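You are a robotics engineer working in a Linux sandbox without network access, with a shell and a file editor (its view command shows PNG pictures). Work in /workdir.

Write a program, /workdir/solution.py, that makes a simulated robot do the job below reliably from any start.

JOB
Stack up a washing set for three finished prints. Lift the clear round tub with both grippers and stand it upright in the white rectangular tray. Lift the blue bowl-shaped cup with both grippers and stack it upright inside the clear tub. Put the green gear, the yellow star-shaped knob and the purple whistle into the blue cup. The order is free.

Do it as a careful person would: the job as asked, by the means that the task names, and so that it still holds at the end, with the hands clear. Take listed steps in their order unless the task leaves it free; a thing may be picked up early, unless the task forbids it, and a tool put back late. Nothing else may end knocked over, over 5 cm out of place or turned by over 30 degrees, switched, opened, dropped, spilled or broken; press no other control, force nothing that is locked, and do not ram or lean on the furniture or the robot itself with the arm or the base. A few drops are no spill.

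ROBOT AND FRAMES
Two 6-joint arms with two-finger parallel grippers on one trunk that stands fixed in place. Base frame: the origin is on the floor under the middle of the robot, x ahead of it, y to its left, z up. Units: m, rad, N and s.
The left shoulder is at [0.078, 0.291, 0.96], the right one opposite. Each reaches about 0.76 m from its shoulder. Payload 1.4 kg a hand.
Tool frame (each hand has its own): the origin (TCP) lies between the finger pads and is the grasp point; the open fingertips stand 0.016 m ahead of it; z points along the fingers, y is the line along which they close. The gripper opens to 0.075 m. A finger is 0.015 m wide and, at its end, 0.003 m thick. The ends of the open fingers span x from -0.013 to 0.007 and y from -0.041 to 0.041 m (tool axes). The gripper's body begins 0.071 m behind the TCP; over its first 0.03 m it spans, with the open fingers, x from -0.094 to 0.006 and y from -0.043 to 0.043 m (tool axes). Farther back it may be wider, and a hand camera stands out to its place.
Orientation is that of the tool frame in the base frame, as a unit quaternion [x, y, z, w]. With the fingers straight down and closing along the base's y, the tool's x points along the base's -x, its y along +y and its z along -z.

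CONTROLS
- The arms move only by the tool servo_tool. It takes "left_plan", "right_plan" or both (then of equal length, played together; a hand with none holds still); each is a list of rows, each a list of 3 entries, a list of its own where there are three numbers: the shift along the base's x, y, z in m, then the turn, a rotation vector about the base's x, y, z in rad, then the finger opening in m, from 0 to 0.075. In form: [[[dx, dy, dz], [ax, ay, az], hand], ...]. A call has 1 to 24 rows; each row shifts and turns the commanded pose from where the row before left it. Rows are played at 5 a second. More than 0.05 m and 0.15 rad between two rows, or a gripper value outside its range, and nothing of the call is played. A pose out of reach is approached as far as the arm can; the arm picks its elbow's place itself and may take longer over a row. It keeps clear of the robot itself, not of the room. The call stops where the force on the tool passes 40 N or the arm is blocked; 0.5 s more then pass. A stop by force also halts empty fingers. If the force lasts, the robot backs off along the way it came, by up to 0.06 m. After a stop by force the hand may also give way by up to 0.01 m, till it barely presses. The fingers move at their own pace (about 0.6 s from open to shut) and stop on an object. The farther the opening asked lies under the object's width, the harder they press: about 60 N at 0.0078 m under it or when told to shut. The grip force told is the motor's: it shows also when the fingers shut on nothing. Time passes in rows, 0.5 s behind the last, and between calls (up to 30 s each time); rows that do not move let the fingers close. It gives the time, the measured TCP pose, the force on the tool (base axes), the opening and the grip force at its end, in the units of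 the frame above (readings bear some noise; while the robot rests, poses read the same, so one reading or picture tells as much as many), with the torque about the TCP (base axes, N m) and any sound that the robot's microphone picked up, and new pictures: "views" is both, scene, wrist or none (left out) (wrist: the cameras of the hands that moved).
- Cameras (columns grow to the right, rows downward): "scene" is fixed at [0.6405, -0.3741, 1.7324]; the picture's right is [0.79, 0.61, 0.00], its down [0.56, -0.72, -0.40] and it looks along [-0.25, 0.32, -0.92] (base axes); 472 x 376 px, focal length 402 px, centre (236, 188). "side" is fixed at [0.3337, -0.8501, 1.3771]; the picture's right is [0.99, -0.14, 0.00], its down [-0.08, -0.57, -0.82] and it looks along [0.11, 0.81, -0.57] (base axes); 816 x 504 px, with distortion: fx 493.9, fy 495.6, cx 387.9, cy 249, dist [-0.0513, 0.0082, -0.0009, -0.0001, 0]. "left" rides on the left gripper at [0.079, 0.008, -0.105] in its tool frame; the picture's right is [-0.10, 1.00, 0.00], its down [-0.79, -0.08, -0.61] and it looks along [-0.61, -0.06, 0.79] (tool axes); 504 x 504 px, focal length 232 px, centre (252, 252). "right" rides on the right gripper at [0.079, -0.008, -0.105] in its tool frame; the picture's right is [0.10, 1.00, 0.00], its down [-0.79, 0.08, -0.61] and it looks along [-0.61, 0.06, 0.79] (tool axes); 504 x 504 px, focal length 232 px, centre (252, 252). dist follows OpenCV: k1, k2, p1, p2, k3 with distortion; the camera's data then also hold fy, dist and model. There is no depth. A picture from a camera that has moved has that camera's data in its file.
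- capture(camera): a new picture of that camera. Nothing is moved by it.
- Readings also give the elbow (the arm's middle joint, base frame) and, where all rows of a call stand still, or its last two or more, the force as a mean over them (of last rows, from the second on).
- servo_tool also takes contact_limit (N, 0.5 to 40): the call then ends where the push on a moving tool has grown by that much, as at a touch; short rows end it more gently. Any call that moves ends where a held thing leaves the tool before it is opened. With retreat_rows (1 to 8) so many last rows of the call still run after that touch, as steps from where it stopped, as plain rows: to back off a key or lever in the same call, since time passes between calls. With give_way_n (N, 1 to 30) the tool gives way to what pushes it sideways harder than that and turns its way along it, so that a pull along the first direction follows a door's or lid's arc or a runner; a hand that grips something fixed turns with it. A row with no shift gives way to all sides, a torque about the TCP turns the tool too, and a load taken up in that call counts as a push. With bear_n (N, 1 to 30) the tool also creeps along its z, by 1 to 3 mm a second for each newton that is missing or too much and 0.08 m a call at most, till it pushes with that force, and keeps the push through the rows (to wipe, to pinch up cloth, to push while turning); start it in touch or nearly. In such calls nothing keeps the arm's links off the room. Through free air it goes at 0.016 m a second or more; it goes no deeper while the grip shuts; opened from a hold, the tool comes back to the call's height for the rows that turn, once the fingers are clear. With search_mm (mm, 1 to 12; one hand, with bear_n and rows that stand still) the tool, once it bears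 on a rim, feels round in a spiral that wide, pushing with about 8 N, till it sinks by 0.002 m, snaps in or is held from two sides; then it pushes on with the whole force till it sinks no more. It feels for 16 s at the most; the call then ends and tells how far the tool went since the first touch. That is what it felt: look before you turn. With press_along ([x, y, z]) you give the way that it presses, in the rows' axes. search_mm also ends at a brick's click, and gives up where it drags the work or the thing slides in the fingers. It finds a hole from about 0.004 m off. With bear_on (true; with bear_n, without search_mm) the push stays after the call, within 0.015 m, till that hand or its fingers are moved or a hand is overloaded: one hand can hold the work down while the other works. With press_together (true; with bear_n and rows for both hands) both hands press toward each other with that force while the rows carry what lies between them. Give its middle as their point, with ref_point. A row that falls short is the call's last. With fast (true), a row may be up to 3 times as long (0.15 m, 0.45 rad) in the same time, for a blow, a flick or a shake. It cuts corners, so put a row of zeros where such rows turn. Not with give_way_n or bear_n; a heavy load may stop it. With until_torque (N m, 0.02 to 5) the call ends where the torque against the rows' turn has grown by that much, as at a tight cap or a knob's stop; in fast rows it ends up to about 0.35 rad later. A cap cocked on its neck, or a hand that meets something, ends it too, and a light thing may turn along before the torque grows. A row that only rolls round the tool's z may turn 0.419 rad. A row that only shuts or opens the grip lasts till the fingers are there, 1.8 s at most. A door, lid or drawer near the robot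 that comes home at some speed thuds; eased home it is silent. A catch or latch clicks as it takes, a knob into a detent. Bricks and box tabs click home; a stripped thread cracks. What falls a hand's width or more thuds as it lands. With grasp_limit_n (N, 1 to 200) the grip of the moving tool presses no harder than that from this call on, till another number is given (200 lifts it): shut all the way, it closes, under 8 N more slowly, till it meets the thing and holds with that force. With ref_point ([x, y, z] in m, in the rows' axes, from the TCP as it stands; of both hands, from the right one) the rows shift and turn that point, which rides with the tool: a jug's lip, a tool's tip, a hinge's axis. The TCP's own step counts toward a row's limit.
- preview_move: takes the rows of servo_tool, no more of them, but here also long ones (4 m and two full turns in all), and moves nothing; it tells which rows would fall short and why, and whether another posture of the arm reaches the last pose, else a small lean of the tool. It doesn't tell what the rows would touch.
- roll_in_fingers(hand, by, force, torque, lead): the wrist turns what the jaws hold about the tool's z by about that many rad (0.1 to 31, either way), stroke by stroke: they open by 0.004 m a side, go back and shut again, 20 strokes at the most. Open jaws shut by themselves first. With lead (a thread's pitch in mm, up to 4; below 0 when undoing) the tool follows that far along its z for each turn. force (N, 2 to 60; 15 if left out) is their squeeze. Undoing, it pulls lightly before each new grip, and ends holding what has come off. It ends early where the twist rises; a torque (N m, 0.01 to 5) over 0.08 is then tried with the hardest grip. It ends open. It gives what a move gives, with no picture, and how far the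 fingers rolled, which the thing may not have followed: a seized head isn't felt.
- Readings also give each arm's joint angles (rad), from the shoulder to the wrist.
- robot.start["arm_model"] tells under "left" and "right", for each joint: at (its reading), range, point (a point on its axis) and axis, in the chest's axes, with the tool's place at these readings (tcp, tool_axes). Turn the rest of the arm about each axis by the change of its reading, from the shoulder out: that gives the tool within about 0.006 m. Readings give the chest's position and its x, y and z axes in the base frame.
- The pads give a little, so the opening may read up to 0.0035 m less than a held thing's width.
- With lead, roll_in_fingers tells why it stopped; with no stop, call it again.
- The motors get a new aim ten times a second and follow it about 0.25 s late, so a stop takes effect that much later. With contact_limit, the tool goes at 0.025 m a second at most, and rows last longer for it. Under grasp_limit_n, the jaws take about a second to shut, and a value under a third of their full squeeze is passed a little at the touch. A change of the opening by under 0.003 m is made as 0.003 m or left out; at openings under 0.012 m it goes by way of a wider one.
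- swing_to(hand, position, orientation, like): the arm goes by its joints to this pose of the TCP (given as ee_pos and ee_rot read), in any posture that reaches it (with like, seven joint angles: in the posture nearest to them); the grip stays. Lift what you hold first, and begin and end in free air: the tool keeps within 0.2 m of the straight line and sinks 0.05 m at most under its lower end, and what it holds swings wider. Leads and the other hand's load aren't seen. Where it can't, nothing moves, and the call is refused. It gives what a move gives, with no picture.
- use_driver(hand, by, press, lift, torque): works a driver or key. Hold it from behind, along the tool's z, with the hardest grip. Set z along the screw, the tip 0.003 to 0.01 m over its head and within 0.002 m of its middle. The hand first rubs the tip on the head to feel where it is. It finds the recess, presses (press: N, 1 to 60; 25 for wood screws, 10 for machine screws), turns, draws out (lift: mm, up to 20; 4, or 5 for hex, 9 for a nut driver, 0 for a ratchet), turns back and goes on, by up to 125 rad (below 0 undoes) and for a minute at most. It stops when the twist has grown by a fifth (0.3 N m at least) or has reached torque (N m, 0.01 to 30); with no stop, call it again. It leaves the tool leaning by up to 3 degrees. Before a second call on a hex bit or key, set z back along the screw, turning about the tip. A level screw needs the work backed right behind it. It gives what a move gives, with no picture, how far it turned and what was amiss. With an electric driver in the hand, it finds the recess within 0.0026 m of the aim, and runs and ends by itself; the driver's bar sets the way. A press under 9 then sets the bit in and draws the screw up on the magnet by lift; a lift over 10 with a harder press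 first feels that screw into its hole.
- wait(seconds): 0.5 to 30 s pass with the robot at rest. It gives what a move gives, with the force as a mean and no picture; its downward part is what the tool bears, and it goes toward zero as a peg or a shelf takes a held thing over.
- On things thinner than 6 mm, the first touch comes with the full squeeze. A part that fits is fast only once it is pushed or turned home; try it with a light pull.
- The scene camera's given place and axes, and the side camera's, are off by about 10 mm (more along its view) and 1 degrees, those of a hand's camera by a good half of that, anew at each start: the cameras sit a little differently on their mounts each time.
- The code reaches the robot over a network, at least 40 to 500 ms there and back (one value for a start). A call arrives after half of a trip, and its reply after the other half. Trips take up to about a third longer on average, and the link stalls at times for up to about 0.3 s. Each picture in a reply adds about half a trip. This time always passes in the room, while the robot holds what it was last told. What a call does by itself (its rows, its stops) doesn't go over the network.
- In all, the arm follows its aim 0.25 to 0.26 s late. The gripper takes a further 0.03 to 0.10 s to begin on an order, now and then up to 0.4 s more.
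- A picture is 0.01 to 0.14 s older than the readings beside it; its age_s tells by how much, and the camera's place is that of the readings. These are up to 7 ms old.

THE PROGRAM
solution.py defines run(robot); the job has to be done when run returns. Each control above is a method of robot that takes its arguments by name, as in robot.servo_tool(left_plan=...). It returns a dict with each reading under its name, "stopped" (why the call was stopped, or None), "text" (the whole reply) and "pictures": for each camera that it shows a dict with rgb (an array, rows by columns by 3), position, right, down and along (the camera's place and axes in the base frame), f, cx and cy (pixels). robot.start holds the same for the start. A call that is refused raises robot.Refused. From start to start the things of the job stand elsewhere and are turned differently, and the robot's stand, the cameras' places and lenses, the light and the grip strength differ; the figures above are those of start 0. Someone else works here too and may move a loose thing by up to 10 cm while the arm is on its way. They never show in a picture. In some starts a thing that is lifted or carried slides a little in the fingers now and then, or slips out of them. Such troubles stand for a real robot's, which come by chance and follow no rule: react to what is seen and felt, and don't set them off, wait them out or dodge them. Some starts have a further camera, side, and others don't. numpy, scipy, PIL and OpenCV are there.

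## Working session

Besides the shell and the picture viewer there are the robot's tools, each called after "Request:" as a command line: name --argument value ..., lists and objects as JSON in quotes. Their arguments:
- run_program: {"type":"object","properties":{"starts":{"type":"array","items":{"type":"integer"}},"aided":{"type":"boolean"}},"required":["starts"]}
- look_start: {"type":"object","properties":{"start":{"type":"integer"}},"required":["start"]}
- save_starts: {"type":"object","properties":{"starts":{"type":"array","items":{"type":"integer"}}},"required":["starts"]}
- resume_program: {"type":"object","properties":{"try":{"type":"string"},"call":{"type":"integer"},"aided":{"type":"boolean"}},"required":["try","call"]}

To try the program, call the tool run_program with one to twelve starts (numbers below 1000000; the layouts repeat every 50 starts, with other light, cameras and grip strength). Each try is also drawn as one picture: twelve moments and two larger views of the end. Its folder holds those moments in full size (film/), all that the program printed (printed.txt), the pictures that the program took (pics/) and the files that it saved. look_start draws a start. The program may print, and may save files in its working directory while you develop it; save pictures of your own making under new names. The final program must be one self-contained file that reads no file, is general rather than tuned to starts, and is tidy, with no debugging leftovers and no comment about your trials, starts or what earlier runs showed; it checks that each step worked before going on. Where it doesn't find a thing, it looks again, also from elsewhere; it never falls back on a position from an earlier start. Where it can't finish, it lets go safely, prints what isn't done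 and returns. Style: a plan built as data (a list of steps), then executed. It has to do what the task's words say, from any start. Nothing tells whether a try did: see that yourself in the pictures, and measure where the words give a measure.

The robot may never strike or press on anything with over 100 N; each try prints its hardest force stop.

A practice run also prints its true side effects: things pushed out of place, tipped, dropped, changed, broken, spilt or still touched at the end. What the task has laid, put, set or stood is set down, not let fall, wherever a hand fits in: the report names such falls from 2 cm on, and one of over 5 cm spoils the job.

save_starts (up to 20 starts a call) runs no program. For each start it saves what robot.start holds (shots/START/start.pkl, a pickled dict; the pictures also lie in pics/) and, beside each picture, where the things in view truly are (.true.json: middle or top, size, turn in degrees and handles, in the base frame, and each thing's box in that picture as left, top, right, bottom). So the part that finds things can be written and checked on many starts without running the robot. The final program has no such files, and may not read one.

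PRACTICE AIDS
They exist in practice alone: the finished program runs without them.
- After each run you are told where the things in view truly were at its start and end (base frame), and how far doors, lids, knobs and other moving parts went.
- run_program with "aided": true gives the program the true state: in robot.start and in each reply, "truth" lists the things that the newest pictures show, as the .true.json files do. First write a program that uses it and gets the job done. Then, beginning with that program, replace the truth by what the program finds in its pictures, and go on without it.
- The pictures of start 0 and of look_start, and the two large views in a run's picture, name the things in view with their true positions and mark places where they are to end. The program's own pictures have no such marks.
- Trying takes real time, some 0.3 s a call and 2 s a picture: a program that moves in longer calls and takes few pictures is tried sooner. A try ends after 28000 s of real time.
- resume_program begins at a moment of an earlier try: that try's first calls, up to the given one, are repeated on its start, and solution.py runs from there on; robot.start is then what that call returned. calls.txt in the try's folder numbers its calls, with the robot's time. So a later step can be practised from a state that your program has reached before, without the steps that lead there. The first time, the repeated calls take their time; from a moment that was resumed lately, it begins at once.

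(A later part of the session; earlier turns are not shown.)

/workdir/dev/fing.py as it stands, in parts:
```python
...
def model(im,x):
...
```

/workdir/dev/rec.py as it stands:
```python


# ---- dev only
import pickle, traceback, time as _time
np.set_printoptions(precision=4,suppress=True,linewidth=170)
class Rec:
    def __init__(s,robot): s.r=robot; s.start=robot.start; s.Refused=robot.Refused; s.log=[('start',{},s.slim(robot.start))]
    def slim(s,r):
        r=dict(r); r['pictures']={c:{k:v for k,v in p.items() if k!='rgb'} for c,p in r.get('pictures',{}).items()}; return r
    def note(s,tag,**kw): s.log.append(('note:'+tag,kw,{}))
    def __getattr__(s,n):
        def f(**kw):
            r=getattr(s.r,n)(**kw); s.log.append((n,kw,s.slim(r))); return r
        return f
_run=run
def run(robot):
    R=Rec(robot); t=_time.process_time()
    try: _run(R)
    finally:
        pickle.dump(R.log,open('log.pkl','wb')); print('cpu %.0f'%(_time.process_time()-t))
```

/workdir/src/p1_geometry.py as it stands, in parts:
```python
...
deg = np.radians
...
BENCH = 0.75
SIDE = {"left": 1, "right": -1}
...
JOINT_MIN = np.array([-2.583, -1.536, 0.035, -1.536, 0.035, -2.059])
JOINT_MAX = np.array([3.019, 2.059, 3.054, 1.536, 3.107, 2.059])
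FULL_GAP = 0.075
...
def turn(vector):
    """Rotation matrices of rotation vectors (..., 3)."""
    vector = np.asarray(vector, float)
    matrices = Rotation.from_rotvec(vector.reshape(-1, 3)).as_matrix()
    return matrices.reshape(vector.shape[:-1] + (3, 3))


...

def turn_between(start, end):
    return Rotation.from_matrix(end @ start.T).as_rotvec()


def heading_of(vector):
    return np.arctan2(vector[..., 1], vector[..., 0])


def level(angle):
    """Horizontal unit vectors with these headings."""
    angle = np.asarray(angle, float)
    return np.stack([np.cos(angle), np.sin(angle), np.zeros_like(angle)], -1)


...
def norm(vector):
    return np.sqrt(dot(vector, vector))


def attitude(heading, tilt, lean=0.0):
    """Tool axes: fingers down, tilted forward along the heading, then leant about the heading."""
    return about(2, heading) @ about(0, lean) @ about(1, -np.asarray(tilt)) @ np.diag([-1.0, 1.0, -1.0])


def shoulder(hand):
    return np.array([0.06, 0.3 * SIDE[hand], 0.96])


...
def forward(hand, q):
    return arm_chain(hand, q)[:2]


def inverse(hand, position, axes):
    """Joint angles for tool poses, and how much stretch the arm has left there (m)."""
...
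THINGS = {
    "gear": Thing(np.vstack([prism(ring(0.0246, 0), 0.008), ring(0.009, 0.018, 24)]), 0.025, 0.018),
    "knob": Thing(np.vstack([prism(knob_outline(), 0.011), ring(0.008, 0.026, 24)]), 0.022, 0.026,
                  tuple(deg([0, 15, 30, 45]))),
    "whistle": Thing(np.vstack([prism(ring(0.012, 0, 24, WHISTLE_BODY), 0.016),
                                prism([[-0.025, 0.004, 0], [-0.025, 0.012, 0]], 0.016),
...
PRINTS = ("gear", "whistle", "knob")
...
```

```bash
cd /workdir && cat dev/see0.py && cat dev/fing.py && cat tab.py mont.py tile.py crop.py
```

```text
import numpy as np,cv2
from kin import *
HUE={'cup':(200,235),'gear':(125,165),'knob':(38,65),'whistle':(265,315)}
AX={'cup':(-1,0,1),'gear':(-.5,1,-.5),'knob':(.5,.5,-1),'whistle':(.5,-1,.5)}
DIRS=np.c_[np.cos(np.arange(24)*np.pi/12),np.sin(np.arange(24)*np.pi/12)]
def blobs(rgb,name):
    f=rgb.astype(np.float32); hsv=cv2.cvtColor(cv2.GaussianBlur(f,(0,0),0.8)/255,cv2.COLOR_RGB2HSV)
    lo,hi=HUE[name]; m=(hsv[...,0]>lo)&(hsv[...,0]<hi)&(hsv[...,1]>(0.45 if name=='knob' else 0.3))&(hsv[...,2]>0.12)
    n,lab,st,cen=cv2.connectedComponentsWithStats(m.astype(np.uint8))
    ch=f@np.array(AX[name],np.float32); out=[]
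    for i in range(1,n):
        x,y,w,h,a=st[i]
        if a<25: continue
        x0,y0=max(x-5,0),max(y-5,0); sl=np.s_[y0:y+h+5,x0:x+w+5]
        own=(lab[sl]==i).astype(np.uint8); near=cv2.dilate(own,np.ones((3,3)))
        c=ch[sl]; bg=np.median(c[near==0]) if (near==0).any() else 0
        c=np.clip(c-bg,0,None)*near; top=cv2.dilate(cv2.blur(c,(2,2)) ,np.ones((5,5)))
        s=np.maximum(c/np.maximum(top,8),cv2.erode(own,np.ones((3,3))))
        k=4; big=cv2.resize(s,None,fx=k,fy=k,interpolation=cv2.INTER_LINEAR)>0.5
        cs=cv2.findContours(big.astype(np.uint8),cv2.RETR_EXTERNAL,cv2.CHAIN_APPROX_NONE)[0]
        if not cs: continue
        p=(max(cs,key=cv2.contourArea)[:,0]+0.5)/k+[x0,y0]
        out.append(dict(p=p,area=a,cen=cen[i]+0.5))
    return out
def ring(r,z,n=48,c=(0,0),ph=0):
    a=np.arange(n)*2*np.pi/n+ph; return np.c_[c[0]+r*np.cos(a),c[1]+r*np.sin(a),np.full(n,z)]
def proj(P,pos,Rc,pic):
    v=(P-pos)@Rc; return v[:,:2]/np.maximum(v[:,2:],1e-3)*pic['f']+[pic['cx'],pic['cy']]
def camR(pic): return Rot.from_matrix(np.c_[pic['right'],pic['down'],pic['along']]).as_matrix()
import pickle,sys
sys.path.insert(0,'/workdir/dev')
from see0 import *
from scipy.optimize import least_squares
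from scipy.ndimage import map_coordinates,distance_transform_edt as edt
np.set_printoptions(precision=1,suppress=True,linewidth=170)
log=pickle.load(open('runs/004_start1/log.pkl','rb'))
ZO=np.array([.015,.008,0,-.008,-.016,-.028,-.040,-.048,-.054]); ZB=np.array([.015,.005,-.01,-.025,-.04])
t0=np.array([2,3,4,6,8,12,16,19,20])*1e-3; xb0=np.array([-5,-11,-21,-31,-41])*1e-3
ims=[]
for l in log:
    if l[0]!='g': continue
    for h in SIDE:
        r=l[1]; pic=r['pictures'][h]; p=np.array(r[h+'_ee_pos']); R=Rot.from_quat(r[h+'_ee_rot']).as_matrix()
        g=cv2.cvtColor(pic['rgb'],cv2.COLOR_RGB2GRAY).astype(np.float32)
        ims.append(dict(h=h,pic=pic,gap=r[h+'_finger_gap'],c=R.T@(pic['position']-p),Rc=R.T@camR(pic),g=cv2.GaussianBlur(g,(0,0),.7)))
print([(i['gap'],i['c']*1000) for i in ims[:2]],ims[0]['Rc'].round(4).tolist(),ims[1]['Rc'].round(4).tolist())
def model(im,x):
    t=x[:9];xb=x[9:14];tip=x[14]; e=x[15:21] if im['h']=='left' else x[21:27]
    U=[];N=[]
    for s in(-1,1):
        z=np.linspace(.013,-.053,30); o=lambda z:np.c_[0*z+.006,s*(im['gap']/2+np.interp(-z,-ZO,t)),z]
        zb=np.linspace(.012,-.038,20); b=lambda z:np.c_[np.interp(-z,-ZB,xb),s*im['gap']/2+0*z,z]
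        pr=lambda P:proj(P,im['c']+e[:3],rv(e[3:])@im['Rc'],im['pic'])
        for f,zz,sg in((o,z,s),(b,zb,-s)):
            u=pr(f(zz)); d=pr(f(zz-.002))-pr(f(zz+.002)); n=np.c_[d[:,1],-d[:,0]]; n*=np.sign(n[:,:1])*sg/np.linalg.norm(n,axis=1)[:,None]; U+=[u];N+=[n]
        U+=[np.repeat(pr(np.array([[.005,s*(im['gap']/2+.001),.016]])),4,0)];N+=[np.array([[0,-1.]]*4)]
    return np.concatenate(U),np.concatenate(N)
x=np.r_[t0,xb0,0,np.zeros(12)]
for rng in (14,10,6,4,3,2,2):
    tg=[]
    for im in ims:
        u,n=model(im,x); s=np.arange(-rng,rng+.01,.25)
        pp=u[:,None]+s[None,:,None]*n[:,None]-.5
        f=lambda q:map_coordinates(im['g'],[q[...,1],q[...,0]],order=1)
        gr=f(pp+.75*n[:,None])-f(pp-.75*n[:,None]); k=gr.argmax(1)
        tg.append((u+s[k,None]*n,n,gr.max(1)>12))
    def res(x): return np.concatenate([((model(im,x)[0]-t)*n).sum(1)*w for im,(t,n,w) in zip(ims,tg)]+[x[18:21]/.006,x[24:27]/.006,(x[:9]-t0)/.003,(x[9:14]-xb0)/.003])
    r=least_squares(res,x,loss='cauchy',f_scale=max(.4,rng/5),x_scale=.001); x=r.x
print(x[:9]*1000,x[9:14]*1000,x[15:18]*1000,np.degrees(x[18:21]),x[21:24]*1000,np.degrees(x[24:27]),np.median(abs(r.fun)))
out=[]
for im in (ims[0],ims[5]):
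    v=cv2.resize(im['pic']['rgb'][200:420,70:430,::-1],None,fx=2.5,fy=2.5,interpolation=cv2.INTER_CUBIC)
    for u in model(im,x)[0]: cv2.circle(v,tuple(((u-[70,200])*2.5).astype(int)),1,(0,0,255),-1)
    out.append(v)
cv2.imwrite('v/a.png',np.hstack(out))
import json,glob,pickle,sys,os
import numpy as np
main=['output tray','wash tub','weighing cup','printed gear','printed knob','printed whistle']
for s in sorted(int(x) for x in os.listdir('shots')):
    if len(sys.argv)>1 and s<int(sys.argv[1]): continue
    th={}
    for f in glob.glob(f'shots/{s}/pics/*.true.json'):
        for t in json.load(open(f))['things']:
            if 'centre' in t: th[t['name']]=t
    d=pickle.load(open(f'shots/{s}/start.pkl','rb'))
    print(s, 'side' in d['pictures'], ' '.join(f"{k.split()[-1]}({th[k]['centre'][0]:.3f},{th[k]['centre'][1]:.3f},{th[k].get('yaw')})" if k in th else k+':None' for k in main), [k for k in th if k not in main], set(str(th[k].get('size')) for k in main if k in th)-{'[0.12, 0.117, 0.09]','[0.084, 0.082, 0.06]','[0.05, 0.05, 0.018]','[0.041, 0.041, 0.026]','[0.05, 0.024, 0.016]','[0.24, 0.16, 0.04]'}, th['wash tub']['foot_top_z'])
import sys,pickle,cv2,numpy as np
cam=sys.argv[1]; out=sys.argv[2]; cols=int(sys.argv[3]); ss=[int(x) for x in sys.argv[4:]]
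ims=[]
for s in ss:
    d=pickle.load(open(f'shots/{s}/start.pkl','rb'))
    if cam not in d['pictures']: continue
    im=d['pictures'][cam]['rgb'][:,:,::-1].copy()
    cv2.putText(im,str(s),(5,20),0,0.7,(0,255,255),2)
    ims.append(im)
h=max(i.shape[0] for i in ims); w=max(i.shape[1] for i in ims)
rows=(len(ims)+cols-1)//cols
M=np.zeros((rows*h,cols*w,3),np.uint8)
for k,i in enumerate(ims): M[k//cols*h:k//cols*h+i.shape[0],k%cols*w:k%cols*w+i.shape[1]]=i
cv2.imwrite(out,M)
import sys,cv2,numpy as np,os
out=sys.argv[1]; cols=int(sys.argv[2]); sc=float(sys.argv[3]); ims=[]
for f in sys.argv[4:]:
    im=cv2.imread(f); im=cv2.resize(im,None,fx=sc,fy=sc,interpolation=cv2.INTER_CUBIC if sc>1 else cv2.INTER_AREA)
    cv2.putText(im,os.path.basename(f)[:-4],(5,16),0,0.5,(0,255,255),1); ims.append(im)
h=max(i.shape[0] for i in ims); w=max(i.shape[1] for i in ims)
rows=(len(ims)+cols-1)//cols
M=np.zeros((rows*h,cols*w,3),np.uint8)
for k,i in enumerate(ims): M[k//cols*h:k//cols*h+i.shape[0],k%cols*w:k%cols*w+i.shape[1]]=i
cv2.imwrite(out,M)
import sys,cv2
f,x0,y0,x1,y1,s,out=sys.argv[1],*map(int,sys.argv[2:7]),sys.argv[7]
im=cv2.imread(f)[y0:y1,x0:x1]
cv2.imwrite(out,cv2.resize(im,None,fx=s,fy=s,interpolation=cv2.INTER_CUBIC))
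```

```bash
cd /workdir && python tab.py && python mont.py scene v/m0.png 4 0 1 2 3 4 5 6 7 8 9 10 11 && cat shots/0/pics/*scene.true.json | head -80 && cat dev/sfm.py
```

```text
0 True tray(0.535,-0.380,-1.0) tub(0.542,0.003,-92.0) cup(0.573,0.177,-165.0) gear(0.437,0.086,88.0) knob(0.462,-0.137,-32.0) whistle(0.458,0.194,-35.0) ['desiccant pod', 'ball bearing'] set() [0.75, 0.84]
1 True output tray:None tub(0.730,0.003,-102.0) cup(0.800,0.173,-86.0) gear(0.705,0.237,54.0) knob(0.607,-0.002,-123.0) whistle(0.566,0.100,146.0) [] set() [0.75, 0.84]
2 True tray(0.547,-0.234,105.0) tub(0.697,0.006,-176.0) cup(0.664,0.175,169.0) gear(0.526,0.063,62.0) knob(0.501,-0.010,108.0) whistle(0.559,0.197,-124.0) [] set() [0.75, 0.84]
3 True tray(0.358,-0.088,160.0) tub(0.607,-0.041,-45.0) cup(0.652,0.135,52.0) gear(0.505,0.125,176.0) knob(0.542,0.033,-40.0) whistle(0.585,0.258,-109.0) ['hot air gun trigger', 'hot air gun', 'stringy tower', 'stringy rocket', 'spool scale tare button', 'hotend nozzle', 'nozzle cleaner plunger'] set() [0.75, 0.84]
4 True tray(0.511,-0.430,-167.0) tub(0.600,-0.076,0.0) cup(0.616,0.064,19.0) gear(0.488,0.007,96.0) knob(0.500,-0.068,-96.0) whistle(0.454,0.171,-162.0) [] set() [0.75, 0.84]
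5 True tray(0.608,-0.357,36.0) tub(0.687,-0.021,99.0) cup(0.651,0.153,90.0) gear(0.485,-0.038,55.0) knob(0.485,-0.132,27.0) whistle(0.546,0.097,-130.0) [] set() [0.75, 0.84]
6 True output tray:None tub(0.702,0.058,-3.0) cup(0.654,0.337,0.0) gear(0.458,0.109,28.0) knob(0.569,0.012,-148.0) whistle(0.471,0.185,82.0) [] set() [0.75, 0.84]
7 True tray(0.563,-0.325,4.0) tub(0.662,-0.120,176.0) cup(0.649,0.233,98.0) gear(0.500,-0.046,-154.0) knob(0.557,-0.174,-72.0) whistle(0.470,0.146,-45.0) [] set() [0.75, 0.84]
8 True output tray:None tub(0.703,-0.005,-178.0) cup(0.709,0.120,-106.0) gear(0.577,0.115,66.0) knob(0.542,0.039,-63.0) whistle(0.497,0.234,-143.0) [] set() [0.75, 0.84]
9 True output tray:None tub(0.650,-0.072,0.0) cup(0.642,0.134,62.0) gear(0.497,0.015,-139.0) knob(0.477,-0.160,18.0) whistle(0.484,0.192,-174.0) [] set() [0.75, 0.84]
10 True tray(0.582,-0.300,-47.0) tub(0.684,-0.064,-159.0) cup(0.716,0.074,171.0) gear(0.476,-0.026,-176.0) knob(0.469,-0.117,134.0) whistle(0.563,0.109,96.0) [] set() [0.75, 0.84]
11 True tray(0.514,-0.267,75.0) tub(0.640,0.000,0.0) cup(0.660,0.140,-66.0) gear(0.489,0.061,160.0) knob(0.500,-0.043,135.0) whistle(0.527,0.153,98.0) [] set() [0.75, 0.84]
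12 True tray(0.528,-0.392,127.0) tub(0.604,-0.121,106.0) cup(0.593,0.121,-30.0) gear(0.427,0.101,-50.0) knob(0.424,-0.169,-50.0) whistle(0.569,0.011,-36.0) [] set() [0.75, 0.84]
13 True tray(0.507,-0.357,-24.0) tub(0.543,-0.112,-170.0) cup(0.560,0.241,-79.0) gear(0.482,0.018,-167.0) knob(0.421,-0.148,-140.0) whistle(0.564,0.062,-6.0) [] set() [0.75, 0.84]
14 True tray(0.556,-0.249,-179.0) tub(0.623,-0.070,-90.0) cup(0.551,0.208,124.0) gear(0.528,0.103,-138.0) knob(0.480,0.032,-169.0) whistle(0.627,0.098,-13.0) [] set() [0.75, 0.84]
15 True tray(0.559,-0.227,8.0) tub(0.705,-0.028,177.0) cup(0.640,0.226,103.0) gear(0.493,0.002,49.0) knob(0.553,-0.086,120.0) whistle(0.511,0.080,154.0) [] set() [0.75, 0.84]
16 True tray(0.593,-0.263,168.0) tub(0.642,0.029,-178.0) cup(0.610,0.344,-92.0) gear(0.545,0.135,-96.0) knob(0.531,-0.073,-171.0) whistle(0.528,0.239,-148.0) [] set() [0.75, 0.84]
17 True tray(0.563,-0.255,-23.0) tub(0.659,0.066,-85.0) cup(0.530,0.337,165.0) gear(0.492,0.175,56.0) knob(0.522,-0.049,16.0) whistle(0.638,0.217,58.0) [] set() [0.75, 0.84]
18 True tray(0.512,-0.292,40.0) tub(0.663,-0.011,-2.0) cup(0.662,0.166,145.0) gear(0.450,0.114,176.0) knob(0.428,-0.039,-117.0) whistle(0.615,0.268,103.0) [] set() [0.75, 0.84]
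19 True output tray:None tub(0.609,-0.112,-4.0) cup(0.618,0.126,97.0) gear(0.497,-0.096,-77.0) knob(0.462,-0.209,47.0) whistle(0.536,0.009,-112.0) [] set() [0.75, 0.84]
{"time_s": 0.0, "things": [{"name": "wash tub", "centre": [0.542, 0.003, 0.795], "size": [0.12, 0.117, 0.09], "yaw": -92.0, "tilt": 0, "foot_top_z": [0.75, 0.84], "box": [273, 172, 324, 228]}, {"name": "done output tray", "top": [0.535, -0.38, 0.753], "size": [0.23, 0.15], "yaw": -1.0}, {"name": "weighing cup", "centre": [0.573, 0.177, 0.78], "size": [0.084, 0.082, 0.06], "yaw": -165.0, "tilt": 0, "foot_top_z": [0.75, 0.81], "box": [327, 142, 362, 178]}, {"name": "wash tub", "top": [0.542, 0.003, 0.752], "size": [0.08, 0.08], "yaw": -92.0}, {"name": "printed gear", "centre": [0.437, 0.086, 0.759], "size": [0.05, 0.05, 0.018], "yaw": 88.0, "tilt": 0, "foot_top_z": [0.75, 0.768], "box": [270, 153, 289, 171]}, {"name": "printed knob", "centre": [0.462, -0.137, 0.763], "size": [0.041, 0.041, 0.026], "yaw": -32.0, "tilt": 0, "foot_top_z": [0.75, 0.776], "box": [228, 221, 245, 238]}, {"name": "printed whistle", "centre": [0.458, 0.194, 0.758], "size": [0.05, 0.024, 0.016], "yaw": -35.0, "tilt": 0, "foot_top_z": [0.75, 0.766], "box": [305, 128, 315, 148]}, {"name": "output tray", "centre": [0.535, -0.38, 0.77], "size": [0.24, 0.16, 0.04], "yaw": -1.0, "tilt": 0, "foot_top_z": [0.75, 0.79], "box": [132, 267, 260, 376]}, {"name": "desiccant pod", "centre": [0.671, -0.205, 0.781], "size": [0.048, 0.024, 0.062], "yaw": 80.0, "tilt": 0, "foot_top_z": [0.75, 0.812], "box": [279, 289, 304, 315]}, {"name": "ball bearing", "centre": [0.662, -0.065, 0.753], "size": [0.022, 0.022, 0.007], "yaw": 0.0, "tilt": 0, "foot_top_z": [0.75, 0.757], "box": [314, 251, 324, 260]}, {"name": "ball bearing", "centre": [0.666, -0.015, 0.753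], "size": [0.022, 0.022, 0.007], "yaw": 0.0, "tilt": 0, "foot_top_z": [0.75, 0.757], "box": [327, 236, 336, 245]}]}import pickle,sys
sys.path.insert(0,'/workdir/dev')
from see0 import *
from scipy.optimize import least_squares
import scipy.sparse as sp, scipy.sparse.linalg as spl
np.set_printoptions(precision=1,suppress=True,linewidth=170)
NM={'cup':'weighing cup','gear':'printed gear','knob':'printed knob'}
def shape(n,S):
    if n=='cup': return np.r_[ring(S[0],.06),ring(S[1],0)]
    if n=='gear': return np.r_[ring(S[2],0),ring(S[2],S[3]),ring(S[4],.018)]
    if n=='knob': return np.r_[ring(S[5],0),ring(S[5],S[6]),ring(S[7],.026)]
S0=np.array([.042,.034,.025,.008,.008,.0195,.012,.008])
run=sys.argv[1]
log=pickle.load(open(run+'/log.pkl','rb'))
T={t['name']:t for l in log for t in l[1].get('truth',[]) if 'centre' in t}
V=[]; sift=cv2.SIFT_create(1500,contrastThreshold=0.02)
mask=np.full((504,504),255,np.uint8); cv2.fillPoly(mask,[np.array([[165,205],[325,205],[430,340],[400,410],[345,440],[340,504],[155,504],[120,420],[65,345]])],0)
for i,(tag,r,cmd) in enumerate(log):
    if tag!='cap': continue
    h=list(r['pictures'])[0]; pic=r['pictures'][h]; m=log[i-1][1]
    p=np.array(m[h+'_ee_pos']); R=Rot.from_quat(m[h+'_ee_rot']).as_matrix(); o=[]
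    for n in NM:
        t=T[NM[n]]; c=np.array(t['centre']); u=proj(c[None],pic['position'],camR(pic),pic)[0]
        mp=proj(shape(n,S0)+[c[0],c[1],.75],pic['position'],camR(pic),pic)
        A=cv2.contourArea(cv2.convexHull(mp.astype(np.float32)))
        B=[b for b in blobs(pic['rgb'],n) if np.linalg.norm(b['cen']-u)<35 and 0.7<cv2.contourArea(cv2.convexHull(b['p'].astype(np.float32)))/A<1.3 and b['p'].min()>2 and b['p'].max()<502 and b['p'][:,1].max()<225]
        if len(B)==1: o.append((n,t,(B[0]['p']@DIRS.T).max(0)))
    kp,de=sift.detectAndCompute(cv2.cvtColor(pic['rgb'],cv2.COLOR_RGB2GRAY),mask)
    xy=(np.array([k.pt for k in kp])+0.25-252)/pic['f']
    V.append(dict(h=h,pic=pic,p=p,R=R,o=o,q=np.delete(m[h+'_joint angles'],2),xy=xy,de=de,pos=pic['position'],Rc=camR(pic)))
par={}
def find(a):
    while par.setdefault(a,a)!=a: a=par[a]
    return a
bf=cv2.BFMatcher()
for i in range(len(V)):
    for j in range(i):
        a,b=V[i],V[j]
        m=[x for x,y in bf.knnMatch(a['de'],b['de'],k=2) if x.distance<.72*y.distance]
        if len(m)<20: continue
        A=a['xy'][[x.queryIdx for x in m]];B=b['xy'][[x.trainIdx for x in m]]
        E_,inl=cv2.findEssentialMat(A,B,np.eye(3),cv2.RANSAC,.999,1/232)
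        if inl is None or inl.sum()<18: continue
        for x,k in zip(m,inl[:,0]):
            if k: par[find((i,x.queryIdx))]=find((j,x.trainIdx))
tr={}
for a in list(par): tr.setdefault(find(a),[]).append(a)
X=[];O=[]
for t in tr.values():
    if len(t)<3 or len({i for i,_ in t})<len(t): continue
    A=np.zeros((3,3));b=np.zeros(3)
    for i,k in t:
        d=V[i]['Rc']@np.r_[V[i]['xy'][k],1]; d/=np.linalg.norm(d); M=np.eye(3)-np.outer(d,d); A+=M;b+=M@V[i]['pos']
    x=np.linalg.solve(A+1e-9*np.eye(3),b)
    v=np.array([(x-V[i]['pos'])@V[i]['Rc'] for i,k in t])
    if v[:,2].min()<.12 or np.abs(v[:,:2]/v[:,2:]-[V[i]['xy'][k] for i,k in t]).max()>.2: continue
    O+=[(i,len(X),*V[i]['xy'][k]) for i,k in t]; X.append(x)
X=np.array(X);O=np.array(O);ci=O[:,0].astype(int);pi=O[:,1].astype(int); n=len(V)
print(len(X),len(O),np.bincount(ci))
def cams(E):
    dR=Rot.from_rotvec(E[:,3:]).as_matrix()
    return np.array([v['p']+e[:3]+d@(v['pos']-v['p']) for v,e,d in zip(V,E,dR)]),np.array([d@v['Rc'] for v,d in zip(V,dR)])
oi=np.concatenate([[i]*24*len(v['o']) for i,v in enumerate(V)]).astype(int)
def res(E,X,S):
    P,R=cams(E); v=np.einsum('ni,nij->nj',X[pi]-P[ci],R[ci]); r=((v[:,:2]/np.maximum(v[:,2:],.02)-O[:,2:])*232).ravel()
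    ro=np.concatenate([(proj(shape(nm,S)+[*t['centre'][:2],.75],P[i],R[i],v['pic'])@DIRS.T).max(0)-sup for i,v in enumerate(V) for nm,t,sup in v['o']])
    return np.r_[r,ro]
E=np.zeros((n,6));S=S0.copy(); rc=np.r_[np.repeat(ci,2),oi]; rp=np.repeat(pi,2); N=len(rc)
for it in range(40):
    r=res(E,X,S); sc=max(0.5,8*0.8**it); w=1/np.sqrt(1+(r/sc)**2); ii=[];jj=[];vv=[]
    for k in range(6):
        e=E.copy();e[:,k]+=1e-6; ii+=[np.arange(N)];jj+=[rc*6+k];vv+=[(res(e,X,S)-r)/1e-6*w]
    for k in range(3):
        x=X.copy();x[:,k]+=1e-6; ii+=[np.arange(len(rp))];jj+=[6*n+rp*3+k];vv+=[((res(E,x,S)-r)/1e-6*w)[:len(rp)]]
    for k in range(1,len(S)):
        s=S.copy();s[k]+=1e-6; ii+=[np.arange(N)];jj+=[np.full(N,6*n+X.size+k)];vv+=[(res(E,X,s)-r)/1e-6*w]
    J=sp.csr_matrix((np.concatenate(vv),(np.concatenate(ii),np.concatenate(jj))),shape=(N,6*n+X.size+len(S))); J.eliminate_zeros()
    H=J.T@J; d=spl.spsolve((H+sp.diags(H.diagonal()*1e-5+10)).tocsc(),-J.T@(r*w))
    E+=d[:6*n].reshape(-1,6);X+=d[6*n:-len(S)].reshape(-1,3);S+=d[-len(S):]
print('med',np.median(np.abs(r[:len(rp)])),np.median(np.abs(r[len(rp):])),S*1000)
cnt=np.bincount(ci[np.abs(r[:len(rp)]).reshape(-1,2).max(1)<1],minlength=n)
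out=[dict(h=v['h'],q=v['q'],p=v['p'],R=v['R'],e=e,n=c,pic=v['pic']) for v,e,c in zip(V,E,cnt)]
pickle.dump(out,open(run+'/sfm.pkl','wb'))
if len(sys.argv)>2:
  for o in out[::2]: print(o['h'][0],o['n'],'q',np.degrees(o['q']).round(0),'dp',o['e'][:3]*1000,'dr',np.degrees(o['e'][3:]),'tool dp',o['R'].T@o['e'][:3]*1000,'dr',np.degrees(o['R'].T@o['e'][3:]))
```

View /workdir/v/m0.png

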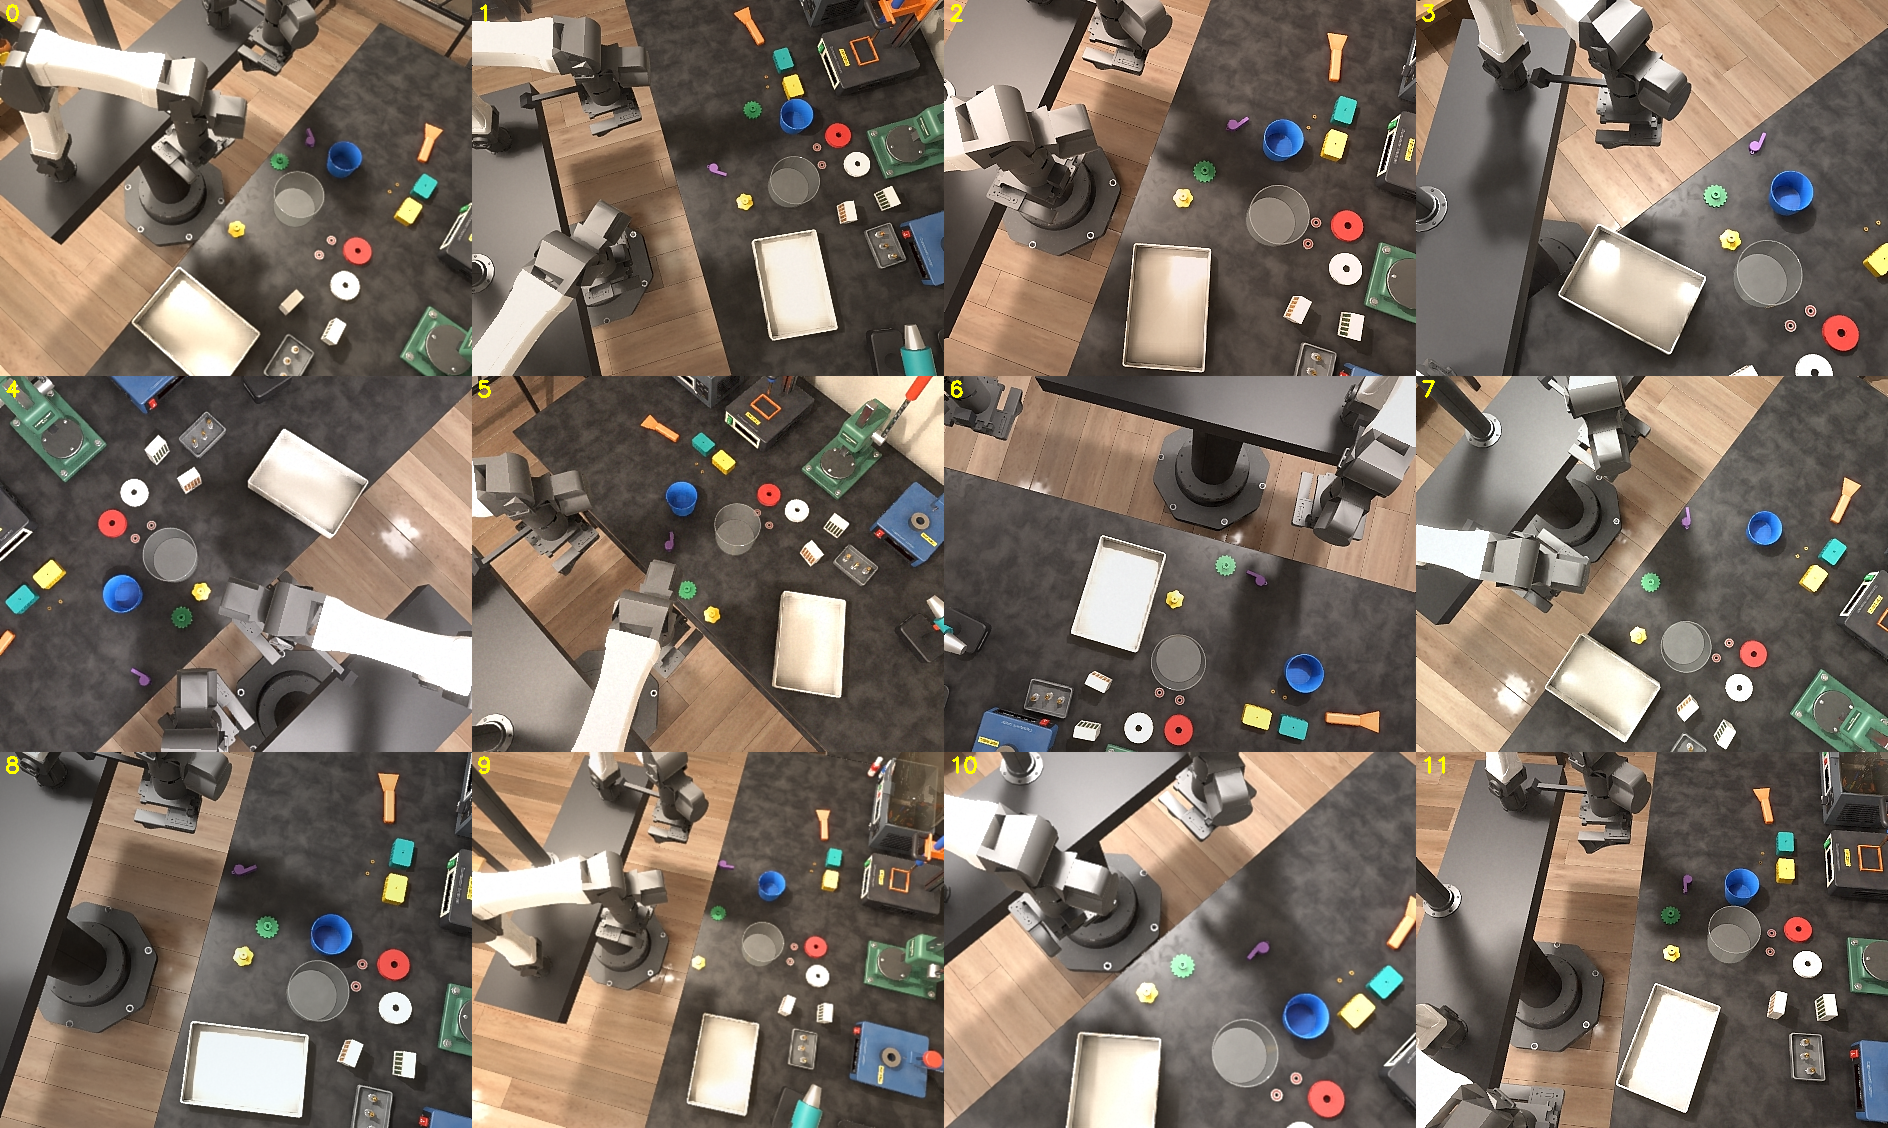

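View /workdir/start0/pics/000_side.png

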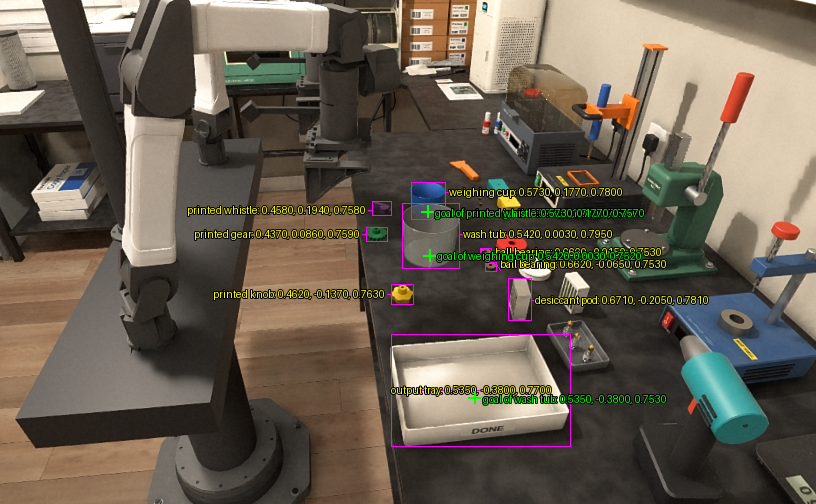

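```bash
cd /workdir && python mont.py left v/m1.png 4 0 1 2 3 4 5 6 7 && ls runs/004_start1/pics | head -20 && python tile.py v/m2.png 3 1 $(ls runs/004_start1/pics/*left.png | head -3)
```

```text
000_left.json
000_left.png
000_right.json
000_right.png
000_scene.json
000_scene.png
000_side.json
000_side.png
002_left.json
002_left.png
002_right.json
002_right.png
003_left.json
003_left.png
003_right.json
003_right.png
005_left.json
005_left.png
005_right.json
005_right.png
```

View /workdir/v/m1.png

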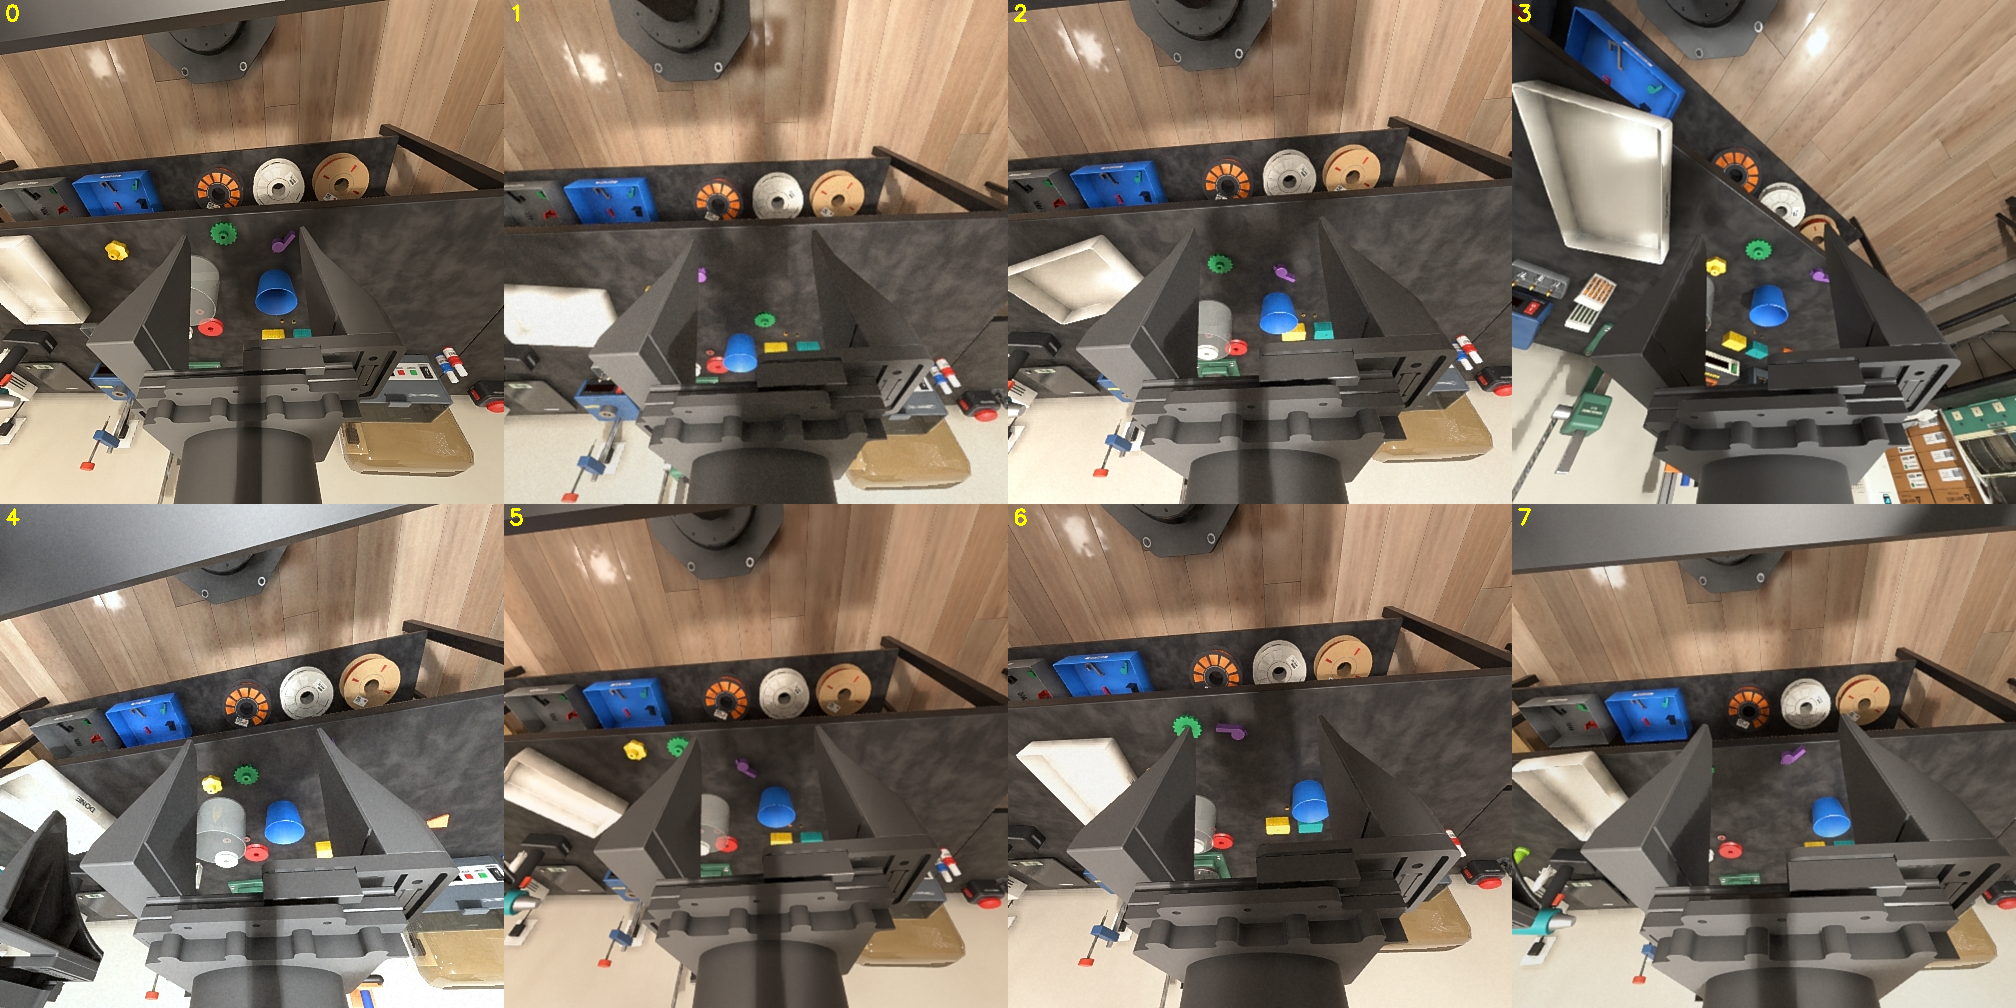

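View /workdir/v/m2.png

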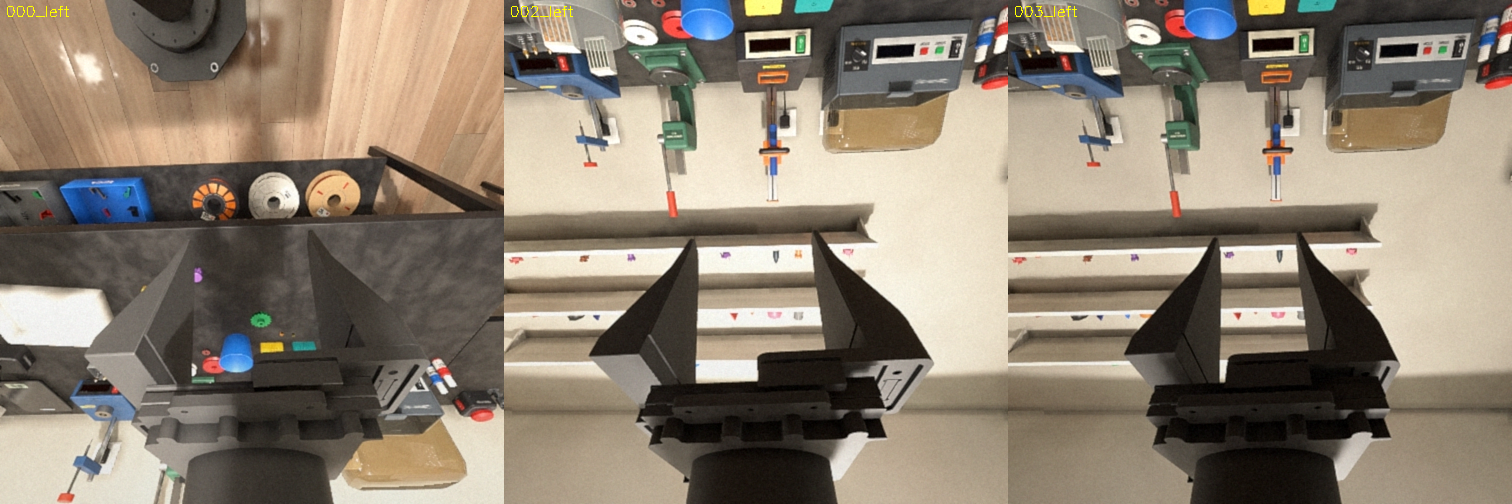

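```bash
cd /workdir && cat > src/p5_motion.py <<'EOF'
# ---------------------------------------------------------------- moving the arms

JOINT_TRAIL = np.array([3.5, 13.0, 4.5, 3.5, 6.0, 6.0]) * 1e-3  # what friction holds each joint back by


class Setback(Exception):
    """A step did not go as planned; the robot looks again and makes a new attempt."""


def eased(count):
    """Fractions of a way that begin and end slowly."""
    t = np.linspace(0, 1, count + 1)
    return 0.4 * t + 0.6 * t * t * (3 - 2 * t)


class Arms:
    """Moves the hands through true poses; the model tells how the joint readings are off."""

    def __init__(self, robot, model):
        self.robot, self.model = robot, model
        self.reading = robot.start
        self.aim = {hand: self.read_pose(hand) for hand in SIDE}
        self.opening = {hand: FULL_GAP for hand in SIDE}

    def read_joints(self, hand):
        return np.delete(self.reading[hand + "_joint angles"], 2)

    def read_pose(self, hand):
        return (np.array(self.reading[hand + "_ee_pos"]),
                Rotation.from_quat(self.reading[hand + "_ee_rot"]).as_matrix())

    def gap(self, hand):
        return self.reading[hand + "_finger_gap"]

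    def joints(self, hand):
        return self.read_joints(hand) + self.model.joint_error(hand)

    def pose(self, hand):
        return forward(hand, self.joints(hand))

    def play(self, commands, rest=1, **options):
        """Play one commanded pose a row for each hand, then rows at rest; True if all were played."""
        count = max(len(poses) for poses in commands.values()) + rest
        for first in range(0, count, 24):
            plans = {}
            for hand, poses in commands.items():
                rows = plans[hand + "_plan"] = []
                for index in range(first, min(first + 24, count)):
                    pose = poses[index] if index < len(poses) else self.aim[hand]
                    rows.append([(pose[0] - self.aim[hand][0]).tolist(),
                                 turn_between(self.aim[hand][1], pose[1]).tolist(), float(self.opening[hand])])
                    self.aim[hand] = pose
            self.reading = self.robot.servo_tool(views="none", **plans, **options)
            if self.reading["stopped"] or "out of reach" in self.reading["text"]:
                self.aim.update({hand: self.read_pose(hand) for hand in commands})
                return False
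        return True

    def follow(self, ways, pace, **options):
        """Follow ways, functions from 0..1 to true joint angles, at about this many metres a row."""
        def size(start, end):
            return max(norm(end[0] - start[0]) / 0.045, norm(turn_between(start[1], end[1])) / 0.135)

        def commands(hand, t):
            q = ways[hand](t) - self.model.joint_error(hand)
            lead = JOINT_TRAIL * np.tanh(np.diff(q, axis=0) / np.diff(t)[:, None] / 0.004)
            poses = [self.aim[hand]]
            for pose in zip(*forward(hand, q[1:] + lead)):
                parts = int(size(poses[-1], pose)) + 1
                poses += list(zip(*between(poses[-1], pose, np.arange(1, parts + 1) / parts)))
            return poses[1:]

        samples = [forward(hand, way(eased(20))) for hand, way in ways.items()]
        longest = max(max(norm(np.diff(positions, axis=0)).max(), norm(turn_between(axes[:-1], axes[1:])).max() / 3.5)
                      for positions, axes in samples)
        t = eased(int(20 * longest / pace) + 1)
        return self.play({hand: commands(hand, t) for hand in ways}, **options)

    def swing(self, goals, pace=0.035, **options):
        """Go to true joint angles, evenly in the joints."""
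        def way(hand):
            start = self.joints(hand)
            return lambda t: start + t[:, None] * (goals[hand] - start)

        return self.follow({hand: way(hand) for hand in goals}, pace, **options)

    def trace(self, ways, pace, **options):
        """Follow ways of true poses."""
        def way(hand):
            return lambda t: inverse(hand, *ways[hand](t))[0]

        return self.follow({hand: way(hand) for hand in ways}, pace, **options)

    def line(self, goals, pace=0.015, **options):
        """Go straight to true poses."""
        def way(hand):
            start = self.pose(hand)
            return lambda t: between(start, goals[hand], t)

        return self.trace({hand: way(hand) for hand in goals}, pace, **options)

    def settle(self, goals, within=0.0012, rounds=3):
        """Take out what friction and sag leave between the hands and their goals."""
        for _ in range(rounds):
            commands = {}
            for hand, goal in goals.items():
                if within < norm(goal[0] - self.pose(hand)[0]) < 0.02:
                    q = self.read_joints(hand)
                    miss = inverse(hand, *goal)[0] - self.joints(hand)
                    lead = inverse(hand, *self.aim[hand])[0] - q
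                    taut = lead * np.sign(miss) > 0.5 * JOINT_TRAIL
                    lead = np.where(taut, lead, 0.8 * JOINT_TRAIL * np.tanh(miss / 0.002))
                    commands[hand] = list(zip(*between(self.aim[hand], forward(hand, q + miss + lead), eased(2)[1:])))
            if not commands or not self.play(commands, rest=0):
                break

    def grip(self, openings, **options):
        self.opening.update(openings)
        return self.play({hand: [] for hand in openings}, rest=3, **options)


EOF
python - <<'EOF'
import re
s=open('/workdir/src/p1_geometry.py').read()
s=s.replace('''def turn_between(start, end):
    return Rotation.from_matrix(end @ start.T).as_rotvec()
''','''def turn_between(start, end):
    return Rotation.from_matrix(end @ np.swapaxes(start, -1, -2)).as_rotvec()


def between(start, end, t):
    """The poses at these fractions of the straight way from one pose to another."""
    return start[0] + t[:, None] * (end[0] - start[0]), turn(t[:, None] * turn_between(start[1], end[1])) @ start[1]
''')
open('/workdir/src/p1_geometry.py','w').write(s)
EOF
cat > dev/exp_data.py <<'EOF'
class M:
    def joint_error(s,h): return np.zeros(6)
NM={'cup':'weighing cup','gear':'printed gear','knob':'printed knob','whistle':'printed whistle','tub':'wash tub','tray':'output tray'}
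def run(robot):
    A=Arms(robot,M()); T={}
    def note(r):
        for t in r.get('truth',[]):
            if 'centre' in t: T[t['name']]=t
    note(robot.start)
    def cap(c,tag):
        robot.note(tag); note(robot.capture(camera=c))
    ik=lambda h,p,R: inverse(h,np.array(p,float),R)[0]
    for th,z in((70,1.08),(100,1.16)):
        A.swing({h:ik(h,[.47,.26*s,z],attitude(0,deg(th))) for h,s in SIDE.items()})
        for g in (.075,.03):
            if th==100: g=.105-g
            A.grip({h:g for h in SIDE})
            for h in SIDE: cap(h,'fingers')
    park={h:ik(h,[.28,.3*s,1.0],attitude(0,deg(5))) for h,s in SIDE.items()}
    A.opening={h:.03 for h in SIDE}
    A.swing(park); cap('scene','park')
    def best(h,p):
        for th in range(15,70,5):
            R=attitude(heading_of(p-shoulder(h)),deg(th)); ok=True
            for pp in (p,np.r_[p[:2],max(p[2],.93)]):
                q,sl=inverse(h,pp,R); ok&=sl>.015 and (q>JOINT_MIN+.05).all() and (q<JOINT_MAX-.05).all()
            if ok: return R
    for h,s in SIDE.items():
        for p in ([.5,.14*s,.98],[.46,-.08*s,.95]):
            p=np.array(p); R=best(h,p); A.swing({h:ik(h,p,R)}); cap(h,'survey')
        for n in {'left':('gear','whistle','cup','tub','knob'),'right':('knob','tub','cup','tray')}[h]:
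            if NM[n] not in T: continue
            c=np.array(T[NM[n]]['centre']); p=np.r_[c[:2],BENCH+THINGS[n].height+.07]
            if n in('cup','tub'): p+=THINGS[n].radius*level(heading_of(p-shoulder(h))+s*np.pi/2)
            if n in PRINTS: p[2]+=.025
            R=best(h,p)
            if R is None: continue
            top=np.r_[p[:2],.93]
            A.swing({h:ik(h,top,R)}); ok=A.line({h:(p,R)}); robot.note('line',h=h,p=p,R=R); e0=A.pose(h)[0]-p
            A.settle({h:(p,R)}); e1=A.pose(h)[0]-p
            print(h[0],n,ok,(e0*1000).round(0),(e1*1000).round(1),end='; ')
            cap(h,'hover '+n)
            if n in('cup','tub'): cap('scene','hover '+n)
            A.line({h:(top,R)},pace=.03)
        A.swing({h:park[h]})
    cap('scene','park')
EOF
cat src/p1_geometry.py src/p5_motion.py dev/exp_data.py dev/rec.py > solution.py && python -c "import solution"
```

```text
(no output)
```

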